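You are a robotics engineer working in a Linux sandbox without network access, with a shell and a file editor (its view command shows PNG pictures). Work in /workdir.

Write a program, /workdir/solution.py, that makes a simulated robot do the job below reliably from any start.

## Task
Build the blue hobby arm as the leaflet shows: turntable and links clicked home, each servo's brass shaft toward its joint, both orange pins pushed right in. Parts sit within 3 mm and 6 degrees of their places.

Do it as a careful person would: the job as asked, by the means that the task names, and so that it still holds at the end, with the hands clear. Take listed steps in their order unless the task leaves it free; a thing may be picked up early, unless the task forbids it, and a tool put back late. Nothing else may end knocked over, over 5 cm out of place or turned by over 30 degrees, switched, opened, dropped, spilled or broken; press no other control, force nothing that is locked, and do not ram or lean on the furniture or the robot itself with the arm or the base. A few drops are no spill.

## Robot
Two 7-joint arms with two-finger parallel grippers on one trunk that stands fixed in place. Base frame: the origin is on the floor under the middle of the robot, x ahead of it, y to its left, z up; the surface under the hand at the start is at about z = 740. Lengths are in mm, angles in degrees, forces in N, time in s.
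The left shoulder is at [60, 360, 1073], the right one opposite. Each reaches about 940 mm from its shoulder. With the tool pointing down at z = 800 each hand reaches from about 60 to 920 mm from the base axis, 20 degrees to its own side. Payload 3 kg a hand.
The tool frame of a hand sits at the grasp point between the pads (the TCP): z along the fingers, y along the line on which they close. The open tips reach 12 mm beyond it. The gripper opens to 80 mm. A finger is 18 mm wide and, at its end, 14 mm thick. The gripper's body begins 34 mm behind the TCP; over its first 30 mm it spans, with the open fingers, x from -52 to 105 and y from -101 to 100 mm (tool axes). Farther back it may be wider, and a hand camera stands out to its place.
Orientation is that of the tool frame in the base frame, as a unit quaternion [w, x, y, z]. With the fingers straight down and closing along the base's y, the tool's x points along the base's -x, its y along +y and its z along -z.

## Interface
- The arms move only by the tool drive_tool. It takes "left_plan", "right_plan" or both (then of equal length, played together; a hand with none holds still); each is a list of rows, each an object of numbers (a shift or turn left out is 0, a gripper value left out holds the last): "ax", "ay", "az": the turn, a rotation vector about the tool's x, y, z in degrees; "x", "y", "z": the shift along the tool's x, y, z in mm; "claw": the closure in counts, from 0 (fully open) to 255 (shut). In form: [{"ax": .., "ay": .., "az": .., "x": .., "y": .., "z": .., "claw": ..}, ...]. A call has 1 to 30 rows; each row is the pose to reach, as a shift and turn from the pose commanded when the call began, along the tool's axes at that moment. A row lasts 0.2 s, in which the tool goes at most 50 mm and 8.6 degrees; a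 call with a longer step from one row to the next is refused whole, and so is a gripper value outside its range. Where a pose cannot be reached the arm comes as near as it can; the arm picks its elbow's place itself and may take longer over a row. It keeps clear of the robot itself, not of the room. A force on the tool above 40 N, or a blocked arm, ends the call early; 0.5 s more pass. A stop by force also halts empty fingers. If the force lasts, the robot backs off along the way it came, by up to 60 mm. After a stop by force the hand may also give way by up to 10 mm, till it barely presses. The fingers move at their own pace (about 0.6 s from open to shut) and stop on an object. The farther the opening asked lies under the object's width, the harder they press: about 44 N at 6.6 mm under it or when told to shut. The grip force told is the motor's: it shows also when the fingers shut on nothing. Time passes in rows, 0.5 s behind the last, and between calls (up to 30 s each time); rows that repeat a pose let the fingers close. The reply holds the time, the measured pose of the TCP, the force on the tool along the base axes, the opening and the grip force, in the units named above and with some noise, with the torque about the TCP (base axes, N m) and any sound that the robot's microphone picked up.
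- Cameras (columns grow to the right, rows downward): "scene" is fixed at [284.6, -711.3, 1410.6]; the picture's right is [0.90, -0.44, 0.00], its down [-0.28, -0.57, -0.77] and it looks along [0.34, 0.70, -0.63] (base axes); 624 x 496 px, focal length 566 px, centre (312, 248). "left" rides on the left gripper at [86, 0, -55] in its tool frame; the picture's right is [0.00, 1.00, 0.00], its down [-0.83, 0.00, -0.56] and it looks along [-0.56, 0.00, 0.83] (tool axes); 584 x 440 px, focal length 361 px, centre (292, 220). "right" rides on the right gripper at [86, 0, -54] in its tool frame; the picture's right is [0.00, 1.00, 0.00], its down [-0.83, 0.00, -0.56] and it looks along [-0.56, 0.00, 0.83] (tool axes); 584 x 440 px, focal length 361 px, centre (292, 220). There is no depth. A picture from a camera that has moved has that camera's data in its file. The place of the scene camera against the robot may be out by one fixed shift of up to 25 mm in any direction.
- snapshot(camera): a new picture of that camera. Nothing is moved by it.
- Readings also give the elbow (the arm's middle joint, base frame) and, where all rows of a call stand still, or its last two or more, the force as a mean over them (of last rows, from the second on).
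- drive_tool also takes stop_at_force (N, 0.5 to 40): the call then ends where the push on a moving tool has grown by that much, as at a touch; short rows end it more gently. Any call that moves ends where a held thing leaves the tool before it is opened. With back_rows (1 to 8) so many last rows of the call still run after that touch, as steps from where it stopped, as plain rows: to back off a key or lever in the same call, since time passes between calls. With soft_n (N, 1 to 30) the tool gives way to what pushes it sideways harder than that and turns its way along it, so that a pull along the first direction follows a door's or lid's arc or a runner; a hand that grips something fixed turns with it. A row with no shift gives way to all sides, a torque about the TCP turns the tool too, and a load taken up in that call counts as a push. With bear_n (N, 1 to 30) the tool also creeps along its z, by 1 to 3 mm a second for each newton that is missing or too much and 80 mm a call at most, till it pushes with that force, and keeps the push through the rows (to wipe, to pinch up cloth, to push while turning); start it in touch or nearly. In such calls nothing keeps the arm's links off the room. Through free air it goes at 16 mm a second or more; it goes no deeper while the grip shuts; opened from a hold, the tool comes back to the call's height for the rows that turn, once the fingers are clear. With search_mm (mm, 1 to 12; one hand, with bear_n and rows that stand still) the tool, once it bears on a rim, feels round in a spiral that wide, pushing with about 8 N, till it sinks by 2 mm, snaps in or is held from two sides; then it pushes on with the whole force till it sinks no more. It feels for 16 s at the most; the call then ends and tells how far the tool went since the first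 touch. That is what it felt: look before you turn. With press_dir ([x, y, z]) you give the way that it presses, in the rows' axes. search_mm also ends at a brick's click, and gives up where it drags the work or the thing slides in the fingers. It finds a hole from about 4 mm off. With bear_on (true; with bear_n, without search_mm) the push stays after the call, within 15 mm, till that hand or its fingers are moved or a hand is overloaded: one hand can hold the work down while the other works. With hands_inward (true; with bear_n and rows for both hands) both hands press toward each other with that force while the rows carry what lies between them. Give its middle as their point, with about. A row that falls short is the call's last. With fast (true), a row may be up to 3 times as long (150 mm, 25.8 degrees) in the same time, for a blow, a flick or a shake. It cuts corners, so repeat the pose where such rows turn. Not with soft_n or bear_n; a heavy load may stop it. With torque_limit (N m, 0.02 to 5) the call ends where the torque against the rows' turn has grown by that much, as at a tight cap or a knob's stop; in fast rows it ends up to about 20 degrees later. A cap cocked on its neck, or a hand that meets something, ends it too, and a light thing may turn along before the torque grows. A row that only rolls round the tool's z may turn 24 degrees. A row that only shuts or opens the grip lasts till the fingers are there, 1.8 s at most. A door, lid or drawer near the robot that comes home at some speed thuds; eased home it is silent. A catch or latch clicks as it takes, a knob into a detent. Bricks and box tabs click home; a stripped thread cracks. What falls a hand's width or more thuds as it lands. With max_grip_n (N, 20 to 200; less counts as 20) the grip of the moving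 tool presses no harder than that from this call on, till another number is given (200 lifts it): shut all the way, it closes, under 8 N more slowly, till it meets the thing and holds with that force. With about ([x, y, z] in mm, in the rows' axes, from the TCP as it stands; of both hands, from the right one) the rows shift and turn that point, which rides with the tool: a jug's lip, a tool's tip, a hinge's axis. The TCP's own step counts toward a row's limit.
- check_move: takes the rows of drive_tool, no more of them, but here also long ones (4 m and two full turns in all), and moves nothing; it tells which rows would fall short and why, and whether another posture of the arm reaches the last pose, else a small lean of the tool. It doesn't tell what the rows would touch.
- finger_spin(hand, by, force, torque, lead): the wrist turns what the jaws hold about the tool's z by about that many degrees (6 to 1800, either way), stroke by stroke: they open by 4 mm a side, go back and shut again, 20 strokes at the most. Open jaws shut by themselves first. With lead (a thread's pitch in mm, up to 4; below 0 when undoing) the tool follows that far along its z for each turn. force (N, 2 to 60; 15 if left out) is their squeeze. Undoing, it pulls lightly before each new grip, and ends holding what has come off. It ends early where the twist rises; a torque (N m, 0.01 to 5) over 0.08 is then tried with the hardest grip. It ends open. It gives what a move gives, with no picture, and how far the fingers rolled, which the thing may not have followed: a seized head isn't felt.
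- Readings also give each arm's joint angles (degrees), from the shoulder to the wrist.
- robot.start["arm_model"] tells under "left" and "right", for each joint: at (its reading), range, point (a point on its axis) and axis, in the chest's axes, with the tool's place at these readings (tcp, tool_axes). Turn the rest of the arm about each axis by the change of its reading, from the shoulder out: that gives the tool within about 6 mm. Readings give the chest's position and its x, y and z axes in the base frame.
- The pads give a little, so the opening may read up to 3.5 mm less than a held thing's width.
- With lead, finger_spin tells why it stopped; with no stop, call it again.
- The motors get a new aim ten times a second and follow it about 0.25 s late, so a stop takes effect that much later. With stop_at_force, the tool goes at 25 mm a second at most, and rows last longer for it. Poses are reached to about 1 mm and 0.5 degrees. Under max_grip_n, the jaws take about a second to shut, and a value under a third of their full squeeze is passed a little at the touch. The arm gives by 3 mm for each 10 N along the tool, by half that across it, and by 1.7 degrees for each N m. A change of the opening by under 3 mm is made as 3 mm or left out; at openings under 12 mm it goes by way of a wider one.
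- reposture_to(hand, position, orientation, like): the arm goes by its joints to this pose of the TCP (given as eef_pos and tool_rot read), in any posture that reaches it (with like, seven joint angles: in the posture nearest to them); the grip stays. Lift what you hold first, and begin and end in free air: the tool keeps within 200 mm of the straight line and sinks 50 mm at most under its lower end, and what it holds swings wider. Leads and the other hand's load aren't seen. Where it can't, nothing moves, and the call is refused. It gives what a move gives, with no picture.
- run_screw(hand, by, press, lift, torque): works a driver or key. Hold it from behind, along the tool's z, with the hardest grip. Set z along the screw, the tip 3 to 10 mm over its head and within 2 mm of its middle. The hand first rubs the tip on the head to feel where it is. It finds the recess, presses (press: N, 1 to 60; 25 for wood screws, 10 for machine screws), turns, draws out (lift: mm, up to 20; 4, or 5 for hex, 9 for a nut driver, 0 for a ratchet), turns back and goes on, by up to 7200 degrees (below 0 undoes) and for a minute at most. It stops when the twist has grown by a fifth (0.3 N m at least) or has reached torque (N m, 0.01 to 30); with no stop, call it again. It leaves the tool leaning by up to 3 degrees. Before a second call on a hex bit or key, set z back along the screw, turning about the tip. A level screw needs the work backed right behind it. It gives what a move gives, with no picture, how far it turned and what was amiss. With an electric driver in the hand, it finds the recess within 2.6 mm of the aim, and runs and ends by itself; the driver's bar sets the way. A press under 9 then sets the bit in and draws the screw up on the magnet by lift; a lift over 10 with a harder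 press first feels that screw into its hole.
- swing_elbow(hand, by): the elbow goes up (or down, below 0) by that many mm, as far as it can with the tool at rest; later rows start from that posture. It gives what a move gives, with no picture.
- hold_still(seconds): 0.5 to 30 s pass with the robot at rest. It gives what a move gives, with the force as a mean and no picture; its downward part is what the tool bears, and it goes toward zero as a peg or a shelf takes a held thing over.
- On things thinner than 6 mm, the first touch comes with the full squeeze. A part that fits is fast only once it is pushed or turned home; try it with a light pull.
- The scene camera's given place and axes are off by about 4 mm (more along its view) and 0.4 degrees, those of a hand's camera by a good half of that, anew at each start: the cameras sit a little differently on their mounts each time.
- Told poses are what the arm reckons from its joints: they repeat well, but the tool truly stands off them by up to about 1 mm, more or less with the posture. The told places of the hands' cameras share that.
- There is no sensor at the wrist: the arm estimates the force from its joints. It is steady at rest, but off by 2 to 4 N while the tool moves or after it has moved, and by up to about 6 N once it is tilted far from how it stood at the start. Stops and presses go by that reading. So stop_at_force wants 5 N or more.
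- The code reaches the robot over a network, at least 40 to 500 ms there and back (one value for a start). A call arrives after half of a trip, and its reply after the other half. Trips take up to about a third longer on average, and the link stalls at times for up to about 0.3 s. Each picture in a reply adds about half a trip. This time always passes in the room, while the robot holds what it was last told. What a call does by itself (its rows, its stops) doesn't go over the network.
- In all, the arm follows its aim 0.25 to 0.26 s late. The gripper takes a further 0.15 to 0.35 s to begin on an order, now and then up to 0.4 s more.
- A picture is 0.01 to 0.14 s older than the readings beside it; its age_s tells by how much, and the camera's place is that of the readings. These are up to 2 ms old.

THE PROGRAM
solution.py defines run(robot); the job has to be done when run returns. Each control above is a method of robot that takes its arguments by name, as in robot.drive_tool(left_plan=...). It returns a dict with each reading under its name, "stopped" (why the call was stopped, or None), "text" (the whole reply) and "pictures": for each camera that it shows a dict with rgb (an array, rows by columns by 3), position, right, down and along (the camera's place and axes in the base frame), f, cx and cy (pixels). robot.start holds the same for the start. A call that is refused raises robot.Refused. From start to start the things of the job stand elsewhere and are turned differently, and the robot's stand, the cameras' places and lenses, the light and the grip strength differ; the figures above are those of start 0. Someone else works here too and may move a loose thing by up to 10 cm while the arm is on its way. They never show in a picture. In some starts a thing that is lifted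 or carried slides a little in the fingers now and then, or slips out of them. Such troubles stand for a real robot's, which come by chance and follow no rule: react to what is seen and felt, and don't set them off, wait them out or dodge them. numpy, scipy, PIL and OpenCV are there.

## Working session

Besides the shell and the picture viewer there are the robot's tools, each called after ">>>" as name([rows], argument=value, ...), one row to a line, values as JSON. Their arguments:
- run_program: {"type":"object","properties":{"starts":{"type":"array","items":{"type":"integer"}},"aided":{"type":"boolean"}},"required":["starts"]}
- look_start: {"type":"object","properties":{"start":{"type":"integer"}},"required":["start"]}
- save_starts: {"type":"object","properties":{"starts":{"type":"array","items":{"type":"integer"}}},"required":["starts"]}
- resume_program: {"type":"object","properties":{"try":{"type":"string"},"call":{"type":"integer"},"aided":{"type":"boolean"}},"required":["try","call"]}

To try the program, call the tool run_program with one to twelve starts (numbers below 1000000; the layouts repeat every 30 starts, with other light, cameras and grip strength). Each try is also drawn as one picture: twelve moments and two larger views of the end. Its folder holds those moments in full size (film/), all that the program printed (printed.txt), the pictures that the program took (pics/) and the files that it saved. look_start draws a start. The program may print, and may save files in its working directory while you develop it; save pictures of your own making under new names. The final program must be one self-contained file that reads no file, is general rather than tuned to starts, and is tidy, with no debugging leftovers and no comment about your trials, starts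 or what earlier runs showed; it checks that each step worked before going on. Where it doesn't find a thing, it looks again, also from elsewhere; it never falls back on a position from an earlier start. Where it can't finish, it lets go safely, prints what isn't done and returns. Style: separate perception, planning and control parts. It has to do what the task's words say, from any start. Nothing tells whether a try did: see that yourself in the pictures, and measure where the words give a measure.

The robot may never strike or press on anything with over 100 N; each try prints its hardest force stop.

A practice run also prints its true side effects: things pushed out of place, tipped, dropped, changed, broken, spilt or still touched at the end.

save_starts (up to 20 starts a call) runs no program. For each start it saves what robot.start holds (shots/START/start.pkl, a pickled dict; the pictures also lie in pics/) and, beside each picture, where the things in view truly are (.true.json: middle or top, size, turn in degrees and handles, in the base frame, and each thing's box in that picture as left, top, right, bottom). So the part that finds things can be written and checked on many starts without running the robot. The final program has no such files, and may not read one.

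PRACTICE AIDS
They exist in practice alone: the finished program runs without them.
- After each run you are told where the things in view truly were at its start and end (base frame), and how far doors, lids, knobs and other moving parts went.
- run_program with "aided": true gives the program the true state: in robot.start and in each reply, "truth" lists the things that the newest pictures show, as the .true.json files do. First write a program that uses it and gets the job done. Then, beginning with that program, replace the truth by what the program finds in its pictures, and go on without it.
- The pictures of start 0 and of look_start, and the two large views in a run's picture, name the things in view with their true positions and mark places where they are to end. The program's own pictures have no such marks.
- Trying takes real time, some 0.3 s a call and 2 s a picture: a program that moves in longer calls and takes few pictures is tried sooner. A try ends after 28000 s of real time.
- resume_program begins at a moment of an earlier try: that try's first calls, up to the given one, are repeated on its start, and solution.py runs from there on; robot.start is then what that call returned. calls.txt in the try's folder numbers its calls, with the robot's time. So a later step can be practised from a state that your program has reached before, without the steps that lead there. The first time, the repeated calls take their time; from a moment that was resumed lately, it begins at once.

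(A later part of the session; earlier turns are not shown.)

```bash
cd /workdir; ls -la . src dev; wc -l src/*.py; cat src/a_head.py src/b_geometry.py
```

```text
.:
total 7408
drwxr-xr-x  8 agent agent    4096 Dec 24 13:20 .
drwxr-xr-x 22 root  root     4096 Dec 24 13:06 ..
drwxr-xr-x  2 agent agent    4096 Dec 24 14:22 dev
-rw-r--r--  1 agent agent   59092 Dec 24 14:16 m.png
-rw-r--r--  1 agent agent  566222 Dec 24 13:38 m2.png
-rw-r--r--  1 agent agent 1354601 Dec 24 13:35 m3.png
-rw-r--r--  1 agent agent 5521394 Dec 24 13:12 m_scene.png
drwxr-xr-x  2 agent agent    4096 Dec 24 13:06 pics
drwxr-xr-x 30 agent agent    4096 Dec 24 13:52 runs
drwxr-xr-x 32 agent agent    4096 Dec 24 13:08 shots
-rw-r--r--  1 agent agent   41868 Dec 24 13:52 solution.py
drwxr-xr-x  2 agent agent    4096 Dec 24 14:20 src
drwxr-xr-x  3 agent agent    4096 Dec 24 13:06 start0

dev:
total 230872
drwxr-xr-x 2 agent agent     4096 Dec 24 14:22 .
drwxr-xr-x 8 agent agent     4096 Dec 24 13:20 ..
-rw-r--r-- 1 agent agent     3178 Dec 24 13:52 collect.py
-rw-r--r-- 1 agent agent      362 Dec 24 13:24 common.py
-rw-r--r-- 1 agent agent     1516 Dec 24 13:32 eyes.pkl
-rw-r--r-- 1 agent agent     1395 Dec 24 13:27 f_base.py
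-rw-r--r-- 1 agent agent     1486 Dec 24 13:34 f_fore.py
-rw-r--r-- 1 agent agent     1577 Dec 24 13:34 f_palm.py
-rw-r--r-- 1 agent agent     1983 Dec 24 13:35 f_small.py
-rw-r--r-- 1 agent agent     1499 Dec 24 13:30 f_turn.py
-rw-r--r-- 1 agent agent     1865 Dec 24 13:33 f_upper.py
-rw-r--r-- 1 agent agent     7866 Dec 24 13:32 fitdims.py
-rw-r--r-- 1 agent agent     1832 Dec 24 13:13 lib0.py
-rw-r--r-- 1 agent agent     7203 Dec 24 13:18 lib1.py
-rw-r--r-- 1 agent agent     1108 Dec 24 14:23 o1.txt
-rw-r--r-- 1 agent agent      925 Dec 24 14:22 o2.txt
-rw-r--r-- 1 agent agent     1613 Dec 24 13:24 ortho.py
-rw-r--r-- 1 agent agent     1647 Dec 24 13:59 p1.py
-rw-r--r-- 1 agent agent     1428 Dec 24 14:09 p2.py
-rw-r--r-- 1 agent agent      496 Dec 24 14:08 p3.py
-rw-r--r-- 1 agent agent      732 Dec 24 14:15 p4.py
-rw-r--r-- 1 agent agent      775 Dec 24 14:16 p5.py
-rw-r--r-- 1 agent agent   429852 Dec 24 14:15 prof.out
-rw-r--r-- 1 agent agent     1780 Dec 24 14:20 q1.py
-rw-r--r-- 1 agent agent     1312 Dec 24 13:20 sheet.py
-rw-r--r-- 1 agent agent      294 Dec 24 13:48 ssheet.py
-rw-r--r-- 1 agent agent      731 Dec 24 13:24 t1.py
-rw-r--r-- 1 agent agent      998 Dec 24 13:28 t2.py
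-rw-r--r-- 1 agent agent     1662 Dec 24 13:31 t3.py
-rw-r--r-- 1 agent agent      689 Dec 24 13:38 t4.py
-rw-r--r-- 1 agent agent      705 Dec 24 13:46 t5.py
-rw-r--r-- 1 agent agent     1156 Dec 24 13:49 t6.py
-rw-r--r-- 1 agent agent     2035 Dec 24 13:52 t7.py
-rw-r--r-- 1 agent agent     1309 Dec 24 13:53 t8.py
-rw-r--r-- 1 agent agent     1255 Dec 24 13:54 t9.py
-rw-r--r-- 1 agent agent     2897 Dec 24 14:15 things0.pkl
-rw-r--r-- 1 agent agent     2897 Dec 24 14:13 things12.pkl
-rw-r--r-- 1 agent agent     2897 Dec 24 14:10 things15.pkl
-rw-r--r-- 1 agent agent     3061 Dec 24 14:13 things19.pkl
-rw-r--r-- 1 agent agent     2897 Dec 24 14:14 things2.pkl
-rw-r--r-- 1 agent agent     2897 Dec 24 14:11 things20.pkl
-rw-r--r-- 1 agent agent     3061 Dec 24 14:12 things25.pkl
-rw-r--r-- 1 agent agent     2897 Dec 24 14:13 things29.pkl
-rw-r--r-- 1 agent agent     2897 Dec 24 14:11 things3.pkl
-rw-r--r-- 1 agent agent     2897 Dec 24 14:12 things6.pkl
-rw-r--r-- 1 agent agent     2897 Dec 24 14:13 things9.pkl
-rw-r--r-- 1 agent agent 21467606 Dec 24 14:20 world0.pkl
-rw-r--r-- 1 agent agent 21404997 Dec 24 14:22 world12.pkl
-rw-r--r-- 1 agent agent 21404872 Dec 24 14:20 world15.pkl
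-rw-r--r-- 1 agent agent 21467745 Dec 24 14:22 world19.pkl
-rw-r--r-- 1 agent agent 21404872 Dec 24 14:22 world2.pkl
-rw-r--r-- 1 agent agent 21467742 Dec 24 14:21 world20.pkl
-rw-r--r-- 1 agent agent 21404867 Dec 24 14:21 world25.pkl
-rw-r--r-- 1 agent agent 21467607 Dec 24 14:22 world29.pkl
-rw-r--r-- 1 agent agent 21404867 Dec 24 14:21 world3.pkl
-rw-r--r-- 1 agent agent 21404870 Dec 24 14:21 world6.pkl
-rw-r--r-- 1 agent agent 21467608 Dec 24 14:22 world9.pkl

src:
total 100
drwxr-xr-x 2 agent agent  4096 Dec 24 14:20 .
drwxr-xr-x 8 agent agent  4096 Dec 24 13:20 ..
-rw-r--r-- 1 agent agent   520 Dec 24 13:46 a_head.py
-rw-r--r-- 1 agent agent 13013 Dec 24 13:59 b_geometry.py
-rw-r--r-- 1 agent agent 13272 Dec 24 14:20 c_kit.py
-rw-r--r-- 1 agent agent  9003 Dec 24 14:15 d_view.py
-rw-r--r-- 1 agent agent  6794 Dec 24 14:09 e_fit.py
-rw-r--r-- 1 agent agent 13795 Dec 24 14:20 f_search.py
-rw-r--r-- 1 agent agent 12086 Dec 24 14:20 g_arm.py
-rw-r--r-- 1 agent agent  7396 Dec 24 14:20 h_plan.py
   15 src/a_head.py
  292 src/b_geometry.py
  279 src/c_kit.py
  175 src/d_view.py
  119 src/e_fit.py
  245 src/f_search.py
  226 src/g_arm.py
  145 src/h_plan.py
 1496 total
"""Builds the blue hobby arm of the leaflet with a two-armed robot.

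The file has five parts: geometry, the kit's shapes, perception, planning and
control. Lengths are in mm, forces in N and angles in degrees unless a name
says otherwise. A pose is a 4 x 4 matrix.
"""
import math
from functools import cached_property, lru_cache

import cv2
import numpy as np
from scipy import ndimage
from scipy.sparse.csgraph import dijkstra
from scipy.spatial import ConvexHull, cKDTree
from scipy.spatial.transform import Rotation


# ============================================================== GEOMETRY

X, Y, Z = np.eye(3)


def unit(v):
    v = np.asarray(v, float)
    return v / np.maximum(np.linalg.norm(v, axis=-1, keepdims=True), 1e-12)


def pose(rotation=None, position=(0, 0, 0)):
    out = np.eye(4)
    if rotation is not None:
        out[:3, :3] = rotation
    out[:3, 3] = position
    return out


def shift(*offset):
    return pose(None, np.ravel(offset))


def turn(axis, degrees):
    return pose(Rotation.from_rotvec(unit(axis) * math.radians(degrees)).as_matrix())


def inverse(poses):
    out = np.zeros_like(poses)
    back = np.swapaxes(poses[..., :3, :3], -1, -2)
    out[..., :3, :3] = back
    out[..., :3, 3] = -(back @ poses[..., :3, 3:])[..., 0]
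    out[..., 3, 3] = 1
    return out


def apply(poses, points):
    """One point or n points, moved by one pose or by each of several."""
    places = poses[..., :3, 3] if points.ndim == 1 else poses[..., None, :3, 3]
    return points @ np.swapaxes(poses[..., :3, :3], -1, -2) + places


def nudged(start, steps, centre):
    """Poses shifted by the first three numbers of a step and turned about a centre by the rest (radians)."""
    spins = Rotation.from_rotvec(steps[..., 3:].reshape(-1, 3)).as_matrix().reshape(steps.shape[:-1] + (3, 3))
    places = centre + steps[..., :3] + (spins @ (start[..., :3, 3] - centre)[..., None])[..., 0]
    out = np.tile(np.eye(4), places.shape[:-1] + (1, 1))
    out[..., :3, :3], out[..., :3, 3] = spins @ start[..., :3, :3], places
    return out


def step_between(a, b, centre):
    """The step that nudges pose a to pose b."""
    move = b @ inverse(a)
    return np.concatenate([apply(move, centre) - centre, Rotation.from_matrix(move[:3, :3]).as_rotvec()])


def angle_between(a, b):
    """The turn from one pose to another."""
    trace = (a[..., :3, :3] * b[..., :3, :3]).sum((-1, -2))
    return np.degrees(np.arccos(np.clip((trace - 1) / 2, -1, 1)))


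def blend(a, b, share):
    """The pose that lies a share of the straight way from a to b."""
    spin = Rotation.from_matrix(a[:3, :3].T @ b[:3, :3]).as_rotvec()
    return pose(a[:3, :3] @ Rotation.from_rotvec(spin * share).as_matrix(),
                a[:3, 3] + (b[:3, 3] - a[:3, 3]) * share)


def spread(points, count):
    """Indices of so many of the points, as far apart as can be."""
    chosen, distance = [0], np.full(len(points), np.inf)
    while len(chosen) < min(count, len(points)):
        distance = np.minimum(distance, np.linalg.norm(points - points[chosen[-1]], axis=1))
        chosen.append(int(distance.argmax()))
    return np.array(chosen)


def circle(radius, count, phase=0.0):
    angles = (np.arange(count) + phase) * 2 * np.pi / count
    return radius * np.stack([np.cos(angles), np.sin(angles)], 1)


def sphere(count):
    """Evenly spread directions."""
    heights, angles = 1 - (2 * np.arange(count) + 1) / count, np.arange(count) * np.pi * (3 - math.sqrt(5))
    radii = np.sqrt(1 - heights ** 2)
    return np.stack([radii * np.cos(angles), radii * np.sin(angles), heights], 1)


def lifted(outline, height):
    return np.column_stack([outline, np.full(len(outline), float(height))])


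class Solid:
    """A convex body between two parallel outlines, with the lines that it shows."""

    def __init__(self, bottom, top, colour, lines=(), barrels=()):
        self.bottom, self.top, self.colour = bottom, top, colour
        self.lines, self.barrels, self.corners = list(lines), list(barrels), np.vstack([bottom, top])
        along = np.roll(bottom, -1, 0) - bottom
        up = unit(np.cross(along[0], along[1]))
        self.normals = np.vstack([unit(np.cross(along, top - bottom)), -up, up])
        self.offsets = (self.normals * np.vstack([bottom, bottom[:1], top[:1]])).sum(1)

    def moved(self, frame):
        return Solid(apply(frame, self.bottom), apply(frame, self.top), self.colour,
                     [apply(frame, line) for line in self.lines],
                     [(apply(frame, ends), radius) for ends, radius in self.barrels])

    def faces(self):
        count = len(self.bottom)
        sides = [np.array([self.bottom[i], self.bottom[(i + 1) % count],
                           self.top[(i + 1) % count], self.top[i]]) for i in range(count)]
        return sides + [self.bottom, self.top]


def closed(points):
    return np.vstack([points, points[:1]])


def prism(outline, low, high, colour):
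    bottom, top = lifted(outline, low), lifted(outline, high)
    lines = [closed(bottom), closed(top)] + [np.array(pair) for pair in zip(bottom, top)]
    return [Solid(bottom, top, colour, lines)]


def box(xs, ys, zs, colour):
    """A box; each extent is a pair of limits or a width about the origin."""
    (x0, x1), (y0, y1), (z0, z1) = [sorted(e) if np.ndim(e) else (-e / 2, e / 2) for e in (xs, ys, zs)]
    return prism(np.array([[x0, y0], [x1, y0], [x1, y1], [x0, y1]], float), z0, z1, colour)


def rim(radius, height):
    return closed(lifted(circle(radius, 72), height))


def rod(radius, low, high, colour, tip_radius=None, sides=16):
    tip = radius if tip_radius is None else tip_radius
    barrels = [(np.array([low * Z, high * Z]), radius)] if tip_radius is None else []
    return [Solid(lifted(circle(radius, sides), low), lifted(circle(tip, sides), high), colour,
                  [rim(radius, low), rim(tip, high)], barrels)]


def tube(inner, outer, low, high, colour, sides=16):
    near, far = circle(inner / math.cos(math.pi / sides), sides), circle(outer, sides)
    outlines = [np.array([near[i - 1], far[i - 1], far[i], near[i]]) for i in range(sides)]
    solids = [Solid(lifted(outline, low), lifted(outline, high), colour) for outline in outlines]
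    solids[0].lines = [rim(radius, height) for radius in (inner, outer) for height in (low, high)]
    solids[0].barrels = [(np.array([low * Z, high * Z]), outer)]
    return solids


def walls(outer_x, outer_y, inner_x, inner_y, zs, colour):
    """The four walls of a socket."""
    ox, oy, ix, iy = [e if np.ndim(e) else (-e / 2, e / 2) for e in (outer_x, outer_y, inner_x, inner_y)]
    return (box((ox[0], ix[0]), oy, zs, colour) + box((ix[1], ox[1]), oy, zs, colour)
            + box(ix, (oy[0], iy[0]), zs, colour) + box(ix, (iy[1], oy[1]), zs, colour))


def placed(frame, solids):
    return [solid.moved(frame) for solid in solids]


UPRIGHT = pose(np.array([X, Z, -Y]).T)


def plate(outline, ys, colour):
    """A plate between two values of y, from its outline in x and z."""
    return placed(UPRIGHT, prism(np.array(outline, float), -max(ys), -min(ys), colour))


def cheek(width, low, centre, ys, colour, hole_colour):
    """An upright plate with a round top and a pin hole in its middle."""
    arc = circle(width / 2, 24)[:13] + (0, centre)
    body = plate(np.vstack([[(-width / 2, low), (width / 2, low)], arc]), ys, colour)
    hole = placed(shift(0, 0, centre) @ UPRIGHT, rod(4.4, -max(ys) - 0.02, -min(ys) + 0.02, hole_colour, sides=8))
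    body[0].lines, hole[0].barrels = body[0].lines[:4], []
    return body + hole


class Shape:
    """A rigid thing: a union of convex solids."""

    def __init__(self, solids):
        self.solids = solids
        self.normals = np.vstack([s.normals for s in solids]).astype(np.float32)
        self.offsets = np.concatenate([s.offsets for s in solids]).astype(np.float32)
        self.firsts = np.cumsum([0] + [len(s.offsets) for s in solids[:-1]])
        self.corners = np.vstack([s.corners for s in solids])
        self.low, self.high = self.corners.min(0), self.corners.max(0)
        self.centre = (self.low + self.high) / 2
        self.radius = np.linalg.norm(self.corners - self.centre, axis=1).max()
        self.segments = np.vstack([np.stack([line[:-1], line[1:]], 1) for s in solids for line in s.lines])
        self.barrels = [barrel for s in solids for barrel in s.barrels]

    def depths(self, points):
        """How far each point lies outside each solid (below 0: inside)."""
        above = points.astype(np.float32) @ self.normals.T - self.offsets
        return np.maximum.reduceat(above, self.firsts, axis=1)

    def depth(self, points):
        return self.depths(points).min(1)

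    def gap(self, points, limit):
        """Like depth, but no more than the limit, which makes it much faster."""
        out = np.full(points.shape[:-1], limit, np.float32)
        near = ((points > self.low - limit) & (points < self.high + limit)).all(-1)
        close = points[near]
        if len(close):
            batches = np.array_split(close, len(close) // 20000 + 1)
            out[near] = np.minimum(np.concatenate([self.depth(batch) for batch in batches]), limit)
        return out

    def hits(self, eye, points, shrink=0.0):
        """Where the rays from the eye first enter the shape, as shares of the
        way to the points (inf: nowhere), and which solid they enter."""
        gap = self.offsets - np.float32(shrink) - self.normals @ eye.astype(np.float32)
        rate = (points - eye).astype(np.float32) @ self.normals.T
        rate[np.abs(rate) < 1e-6] = 1e-6
        share = gap / rate
        enter = np.maximum.reduceat(np.where(rate < 0, share, np.float32(0)), self.firsts, axis=1)
        leave = np.minimum.reduceat(np.where(rate > 0, share, np.float32(np.inf)), self.firsts, axis=1)
        enter[enter >= leave] = np.inf
        return enter.min(1), enter.argmin(1)

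    @cached_property
    def crease_marks(self):
        """Points about 1.5 mm apart on the real creases: segment numbers and shares."""
        lengths = np.linalg.norm(self.segments[:, 1] - self.segments[:, 0], axis=1)
        ends = np.cumsum(lengths)
        at = np.arange(0.75, ends[-1], 1.5)
        index = np.searchsorted(ends, at)
        share = 1 - (ends[index] - at) / lengths[index]
        points, tangents = self.on_segments(index, share)
        side = unit(np.cross(tangents, [0.53, 0.31, 0.79]))
        around = circle(0.45, 24, 0.5)
        probes = points[:, None] + around[:, :1] * side[:, None] + around[:, 1:] * np.cross(tangents, side)[:, None]
        depths = np.vstack([self.depths(part) for part in np.array_split(probes.reshape(-1, 3), 24)])
        inside = (depths.min(1) < 0).reshape(-1, 24)
        colours = np.array([s.colour for s in self.solids])[depths.argmin(1)].reshape(-1, 24)
        filled = inside.sum(1)
        two_colours = np.where(inside, colours, -1).max(1) != np.where(inside, colours, 99).min(1)
        real = (filled < 23) & ((np.abs(filled - 12) > 1) | two_colours)
        for i, j in sorted(cKDTree(points).query_pairs(0.8)):
            if real[i] and abs(tangents[i] @ tangents[j]) > 0.9:
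                real[j] = False
        return index[real], share[real]

    def on_segments(self, index, share):
        start, end = self.segments[index, 0], self.segments[index, 1]
        return start + (end - start) * share[:, None], unit(end - start)

    @cached_property
    def creases(self):
        return self.on_segments(*self.crease_marks)

    def contours(self, eye):
        """Points and tangents of the lines along which round walls turn away from the eye."""
        points, tangents = [np.zeros((0, 3))], [np.zeros((0, 3))]
        for (start, end), radius in self.barrels:
            axis = unit(end - start)
            out = eye - start - axis * ((eye - start) @ axis)
            near = min(radius / max(np.linalg.norm(out), 1e-6), 1.0)
            count = int(np.linalg.norm(end - start) / 1.5 + 0.25)
            spine = start + (end - start) * ((np.arange(count) + 0.5) / max(count, 1))[:, None]
            for sign in (-1, 1):
                side = near * unit(out) + sign * math.sqrt(1 - near ** 2) * np.cross(axis, unit(out))
                points.append(spine + radius * side)
                tangents.append(np.tile(axis, (count, 1)))
        return np.vstack(points), np.vstack(tangents)

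    def skin(self, spacing):
        """Points on the outer surface, about so far apart, with normals and colours."""
        points, normals, colours = [], [], []
        for solid in self.solids:
            for face, normal in zip(solid.faces(), solid.normals):
                u = unit(face[1] - face[0])
                axes = np.array([u, np.cross(normal, u)])
                flat = (face - face[0]) @ axes.T
                ticks = [lo + (hi - lo) * (np.arange(n) + 0.5) / n for lo, hi in zip(flat.min(0), flat.max(0))
                         for n in [max(1, round((hi - lo) / spacing))]]
                grid = face[0] + np.stack(np.meshgrid(*ticks), -1).reshape(-1, 2) @ axes
                grid = grid[(grid @ solid.normals.T - solid.offsets).max(1) < 1e-3]
                points.append(grid)
                normals.append(np.tile(normal, (len(grid), 1)))
                colours.append(np.full(len(grid), solid.colour))
        points, normals, colours = np.vstack(points), np.vstack(normals), np.concatenate(colours)
        outer = self.depth(points + 0.2 * normals) > 0
        return points[outer], normals[outer], colours[outer]
```

```bash
cd /workdir; cat src/c_kit.py
```

```text
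# ================================================= THE KIT AND THE HANDS
# In a part's own frame z is up, x is the way that the finished arm points and
# y runs along the pins. A pin's own z runs from its head to its tip.

TABLE = 740.0
WOOD, BLUE, NAVY, BLACK, ORANGE, GREY, WHITE, BRASS, METAL, OTHER = range(10)


class Kind:
    """A sort of thing. A site is a place for the pads: (middle, closing axis, width, cost)."""

    def __init__(self, name, solids, sites=(), turns=1, upright=False):
        self.name, self.shape, self.sites, self.upright = name, Shape(solids), sites, upright
        self.symmetries = np.array([turn(Z, 360 * i / turns) for i in range(turns)])

    @cached_property
    def skin(self):
        return self.shape.skin(max(2.5, self.shape.radius / 25))

    @cached_property
    def patches(self):
        """Some points of the skin for each of its colours."""
        colours = self.skin[2]
        groups = [np.flatnonzero(colours == colour) for colour in set(colours) - {OTHER}]
        chosen = np.concatenate([group[spread(self.skin[0][group], 250)] for group in groups])
        return [part[chosen] for part in self.skin]

    @cached_property
    def mass_centre(self):
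        inner = np.random.default_rng(0).uniform(self.shape.low, self.shape.high, (20000, 3))
        return inner[self.shape.depth(inner) < 0].mean(0)

    def laid(self, ups):
        """Poses on a level top at z = 0 with these directions up, less those that are alike."""
        kept = []
        for up, apart in ups:
            if all((self.symmetries[:, :3, :3] @ up @ old).max() < math.cos(math.radians(min(apart, spacing)))
                   for old, spacing in kept):
                kept.append((up, apart))
        turned = [pose(Rotation.align_vectors([Z], [up])[0].as_matrix()) for up, _ in kept]
        return np.array([shift(0, 0, -apply(rest, self.shape.corners)[:, 2].min()) @ rest for rest in turned])

    @cached_property
    def rests(self):
        """The poses in which it lies still on a level top, and first the one in which it is used."""
        centre, ups = self.mass_centre, [(Z, 6)]
        faces = np.unique(ConvexHull(self.shape.corners).equations.round(3), axis=0)
        for face in faces[np.argsort(-(faces[:, :3] @ centre + faces[:, 3]))]:
            foot = centre - face[:3] * (face[:3] @ centre + face[3])
            if (faces[:, :3] @ foot + faces[:, 3]).max() < 0.02 and not self.upright:
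                ups.append((unit(-face[:3]), 14))
        return self.laid(ups)

    @cached_property
    def leanings(self):
        """Poses in which it may lean on something."""
        return self.laid([(up, 9) for up in sphere(60 + round(1.5 * self.shape.radius))])

    def apart(self, a, b):
        """How far the shape's corners lie apart at the most, between a pose and each of some others."""
        corners = self.shape.low + (self.shape.high - self.shape.low) * np.array(list(np.ndindex(2, 2, 2)))
        moved = apply(b, corners)[..., None, :, :] - apply(a @ self.symmetries, corners)
        return np.linalg.norm(moved, axis=-1).max(-1).min(-1)


class Thing:
    """One thing of a kind, at a pose."""

    def __init__(self, kind, where):
        self.kind, self.pose = kind, where

    @property
    def body(self):
        return self.kind.shape, self.pose

    @property
    def centre(self):
        return apply(self.pose, self.kind.shape.centre)


def base_solids():
    solids = rod(45.9, 0, 4.2, BLUE, sides=32) + tube(14.6, 17.4, 4, 10.9, BLUE)
    post = box((23.05, 33.3), 11.8, (4, 19.9), BLUE) + box((29.7, 33.3), 11.8, (19.9, 23.8), BLUE)
    for angle in (45, 135, 225, 315):
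        solids += placed(turn(Z, angle), post)
    for x in (-39, 39):
        solids += placed(shift(x, 0, 0), rod(3.8, 4, 6.8, METAL, sides=8))
    return solids


def clevis(floor):
    """Two cheeks with the socket for a link's tenon between them."""
    solids = []
    for side in (-1, 1):
        solids += cheek(31.7, floor, floor + 30, (side * 7.47, side * 12.88), BLUE, OTHER)
        solids += box((side * 10.47, side * 15.85), 14.94, (floor, floor + 17.85), BLUE)
    return solids


def tenon():
    body, hole = cheek(19.85, 0.6, 30, (-6.9, 6.9), BLUE, OTHER)
    return [body, hole]


def slotted(length, slot, width):
    """A beam along z with a slot through it."""
    solids = box(width, 13.8, (0, slot[0]), BLUE)
    for side in (-1, 1):
        solids += box((side * 2.28, side * width / 2), 13.8, slot, BLUE)
    return solids + (box(width, 13.8, (slot[1], length), BLUE) if length > slot[1] else [])


def turntable_solids():
    return (rod(41.8, 0.2, 5.8, BLUE, sides=32) + placed(shift(0, -15.82, 0), clevis(5.9))
            + walls(26.8, (-3, 38.25), 21.05, (0.38, 35.4), (5.8, 14.75), BLUE))


def upper_arm_solids():
    head = (box(31.7, 25.76, (79.05, 88), BLUE) + clevis(88) + box(18.6, (12.88, 42.8), (95.1, 98), BLUE)
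            + walls(18.6, (12.88, 42.8), 13.05, (16.03, 39.98), (98, 106.85), BLUE))
    beam = placed(shift(3.1, 0, 40) @ turn(Y, 27.85), slotted(50, (11.9, 50), 16.65))
    return tenon() + beam + placed(shift(28, 0, 0), head)


def forearm_solids():
    beam = placed(shift(5, 0, 31.05) @ turn(Y, 90), slotted(65.1, (12.9, 57), 15.75))
    wrist = (box(18.35, 16.55, (21.2, 25), BLUE) + walls(18.35, 16.55, 12.9, 10.9, (25, 39), BLUE)
             + box((9.17, 25.45), 16.55, (21.2, 32.95), BLUE))
    return tenon() + beam + placed(shift(79.27, 0, 0), wrist)


def finger_socket(floor, colour):
    return (walls(15.4, 15.4, 9.93, 9.93, (floor, floor + 10), colour)
            + box((7.7, 16.9), 13.7, (floor, floor + 10), colour))


def palm_solids():
    solids = (box(12, 10, (1.5, 14.4), BLUE) + box((-7.9, 10.7), 17.9, (14.4, 18.9), BLUE)
              + box((10.7, 26.45), 23.5, (11.8, 18.9), BLUE) + box((10.65, 35.45), 59.75, (8.1, 11.8), BLUE)
              + box((-6.85, 15.8), 11.3, (18.9, 36.3), NAVY) + box((-4, 13), 9.3, (35.5, 36.35), WHITE))
    for y in (-22, 22):
        solids += placed(shift(18.55, y, 0), finger_socket(11.8, BLUE))
    return solids


def finger_solids():
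    return (box(9, 9, (1.5, 10.1), BLUE) + box((-6.7, 16.75), 12.6, (10.1, 25.3), BLUE)
            + box((16.75, 47.7), 3.7, (10.1, 25.3), BLUE))


def servo_solids(size, label, shaft, colour):
    """A servo with its label on top and its brass shaft toward -y."""
    (width, length, height), (level, radius, out) = size, shaft
    boss = rod(2 * radius, length / 2, length / 2 + 1.2, colour, sides=8)
    return (box(width, length, (0, height), colour) + box(*label, (height - 1, height + 0.05), WHITE)
            + placed(shift(0, 0, level) @ UPRIGHT, boss + rod(radius, length / 2 + 1.2, out, BRASS, sides=8)))


def pin_solids():
    return (prism(circle(7.97 / math.cos(math.pi / 8), 8, 0.5), -16, 0, ORANGE)
            + rod(3.95, 0, 23.2, ORANGE, sides=8) + rod(3.95, 23.2, 25, ORANGE, tip_radius=2.5, sides=8))


def link_stand_solids():
    solids = box(320, 56, (0, 5), GREY) + box((42, 56), 14, (5, 26), GREY) + box((134, 147), 17, (5, 13), GREY)
    for x, top in ((-132.5, 23), (-30, 21)):
        solids += placed(shift(x, 0, 0), walls(27, 21, 21, 15, (5, top), GREY))
    return solids + placed(shift(122, 0, 0), walls(18.6, 16.8, 13, 11, (5, 15), GREY))


def finger_stand_solids():
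    return box(62, 84, (0, 5), GREY) + [solid for y in (-24, 24)
                                        for solid in placed(shift(-15, y, 0), finger_socket(5, GREY))]


def leaflet_solids():
    """A sheet that leans back, toward +y, over its foot plate."""
    wedge = plate([(0, 0), (193, 0), (135, 265)], (-210, 210), WHITE)[0]
    (foot, back, top), (far_foot, far_back, far_top) = wedge.bottom, wedge.top
    wedge.lines = [np.array([back, foot, top, far_top, far_foot, far_back]), np.array([foot, far_foot])]
    return placed(turn(Z, 90), [wedge])


LEAFLET = Kind("leaflet", leaflet_solids(), upright=True)
BASE = Kind("base", base_solids(), turns=2, upright=True)
LINK_STAND = Kind("link stand", link_stand_solids(), upright=True)
FINGER_STAND = Kind("finger stand", finger_stand_solids(), upright=True)
MOTOR = Kind("base motor",
             rod(13.95, 0, 17.9, METAL) + rod(4.3, 17.9, 19.9, METAL, sides=8) + rod(2.45, 19.9, 29, BRASS, sides=8),
             [((0, 0, 18), Y, 28, 0), ((0, 0, 13), Y, 28, 1)], turns=24)
RING = Kind("ring bearing",
            tube(22, 24, 0, 9.9, METAL) + tube(24, 26.9, 0, 9.9, BLACK) + tube(26.9, 28.85, 0, 9.9, METAL),
            [((0, 0, 11.5), Y, 58, 0)], turns=24)
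TURNTABLE = Kind("turntable", turntable_solids(),
                 [((0, -15.8, 36), Y, 26, 0), ((0, -15.8, 42), Y, 26, 0.3), ((0, -15.8, 20), X, 32, 1)])
LARGE_SERVO = Kind("large servo", servo_solids((19.5, 33.5, 39.7), (14.1, (-10, 13.9)), (29.8, 2.8, 19), BLACK),
                   [((0, 2, 29), X, 20, 0), ((0, 0, 34), X, 20, 0.5), ((0, 0, 22), X, 20, 0.5)])
SMALL_SERVO = Kind("small servo", servo_solids((11.65, 22.75, 23.4), (8.5, (-6.1, 10.1)), (17.5, 1.75, 13.9), NAVY),
                   [((0, 1, 20.5), X, 12, 0), ((0, 0, 14), X, 12, 1)])
UPPER_ARM = Kind("upper arm", upper_arm_solids(),
                 [((x, 0, z), Y, 14, 0) for x, z in ((10, 53), (13.5, 60), (17, 66))]
                 + [((28, 0, z), Y, 26, 0.5) for z in (85, 120)] + [((28, 0, 95), X, 32, 1), ((0, 0, 16), Y, 14, 1),
                                                                   ((0, 0, 16), X, 20, 1)])
FOREARM = Kind("forearm", forearm_solids(),
               [((x, 0, 32), Y, 14, x / 40) for x in (27, 40, 55)] + [((79, 0, 31), Y, 16.6, 2.5)]
               + [((x, 0, 31), Z, 16, x / 40) for x in (28, 42, 58)] + [((96, 0, 27), Z, 12, 3),
                                                                       ((0, 0, 14), X, 20, 1), ((0, 0, 22), Y, 14, 1)])
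PALM = Kind("gripper palm", palm_solids(),
            [((2, 0, 33), Y, 11.6, 0), ((4.5, 0, 32), X, 23, 0.5), ((22, 0, 19), Y, 60, 1.5)])
FINGER = Kind("gripper finger", finger_solids(),
              [((3, 0, 21), Y, 13, 0), ((0, 0, 21), Y, 13, 0.3), ((38, 0, 18), Y, 4, 3),
               ((30, 0, 17.7), Z, 15.5, 2), ((41, 0, 17.7), Z, 15.5, 2.5), ((8, 0, 17.7), Z, 15.5, 2)])
PIN = Kind("joint pin", pin_solids(), [((0, 0, -10), Y, 16, 0), ((-4, 0, -10), Y, 16, 0.2), ((-6, 0, -9), Y, 16, 0.5)],
           turns=8)


class Step:
    """A step of the leaflet: a part goes along its way into a seat on an earlier part, by so many mm.
    The jaws can take it to within the shortfall; the fingertips push on the button."""

    def __init__(self, kind, parent, seat, depth, button, way=-Z, shortfall=0.0):
        self.kind, self.parent, self.seat, self.depth = kind, parent, seat, depth
        self.button, self.way, self.shortfall = np.array(button, float), way, shortfall


ALONG_Y = turn(X, -90)
STEPS = [Step(MOTOR, BASE, shift(0, 0, 4.1), 7, (0, 0, 29)),
         Step(RING, BASE, shift(0, 0, 20), 4, (0, 25, 10)),
         Step(TURNTABLE, BASE, shift(0, 0, 30), 4, (0, -10, 52)),
         Step(LARGE_SERVO, TURNTABLE, shift(0, 17.9, 6), 9, (0, 3, 40)),
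         Step(UPPER_ARM, TURNTABLE, shift(0, -15.82, 6), 18, (28, 0, 134)),
         Step(PIN, TURNTABLE, shift(0, -28.8, 36) @ ALONG_Y, 25, (0, 0, -16), way=Z, shortfall=6),
         Step(FOREARM, UPPER_ARM, shift(28, 0, 88), 18, (2, 0, 40)),
         Step(PIN, UPPER_ARM, shift(28, -13, 118) @ ALONG_Y, 25, (0, 0, -16), way=Z, shortfall=6),
         Step(SMALL_SERVO, UPPER_ARM, shift(28, 28, 98), 9, (0, 3, 23.4)),
         Step(PALM, FOREARM, shift(79.27, 0, 25), 14, (2, 0, 36.3)),
         Step(FINGER, PALM, shift(18.55, 22, 12), 10, (0, 0, 25.3)),
         Step(FINGER, PALM, shift(18.55, -22, 12), 10, (0, 0, 25.3))]

PAD_MIDDLE = 2.6


def jaw_solids(opening):
    knee = np.array([(8, -6), (10, -34), (26, -34), (26, -22), (14.5, -4)]) + (opening / 2, 0)
    jaw = (box(17.6, (opening / 2, opening / 2 + 14), (-6.5, 11.7), OTHER)
           + placed(turn(Z, 90), plate(knee, (-10.5, 10.5), OTHER)))
    return jaw + placed(turn(Z, 180), jaw)


def body_solids():
    """The gripper's body with its box, its camera and the wrist behind it."""
    return (plate([(-32, -95), (32, -95), (21, -34), (-21, -34)], (-102, 102), OTHER)
            + box(70, 204, (-155, -95), OTHER) + rod(48, -262, -100, OTHER, sides=8)
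            + box((-52, -20), 36, (-82, -44), OTHER) + box((20, 80), 14, (-98, -70), OTHER)
            + plate([(74, -65), (86, -85), (114, -69), (101, -46)], (-15, 15), OTHER))


@lru_cache(None)
def jaw_shape(opening):
    return Shape(jaw_solids(opening))


@lru_cache(None)
def hand_shape(opening):
    return Shape(jaw_solids(opening) + body_solids())


@lru_cache(None)
def hand_points(opening):
    """Points on a hand, and the room that each of them needs."""
    jaws, body = jaw_shape(opening), Shape(body_solids())
    tips = np.vstack([jaws.corners, jaws.skin(4.5)[0]])
    front, back = np.vstack([body.corners, body.creases[0][::5], body.skin(9)[0]]), body.skin(22)[0]
    front, back = front[front[:, 2] > -62], np.vstack([body.corners, body.creases[0][::12], back])
    back = back[back[:, 2] <= -62]
    room = np.concatenate([np.full(len(part), need) for part, need in ((tips, 1.2), (front, 4), (back, 8))])
    return np.vstack([tips, front, back]).astype(np.float32), room
```

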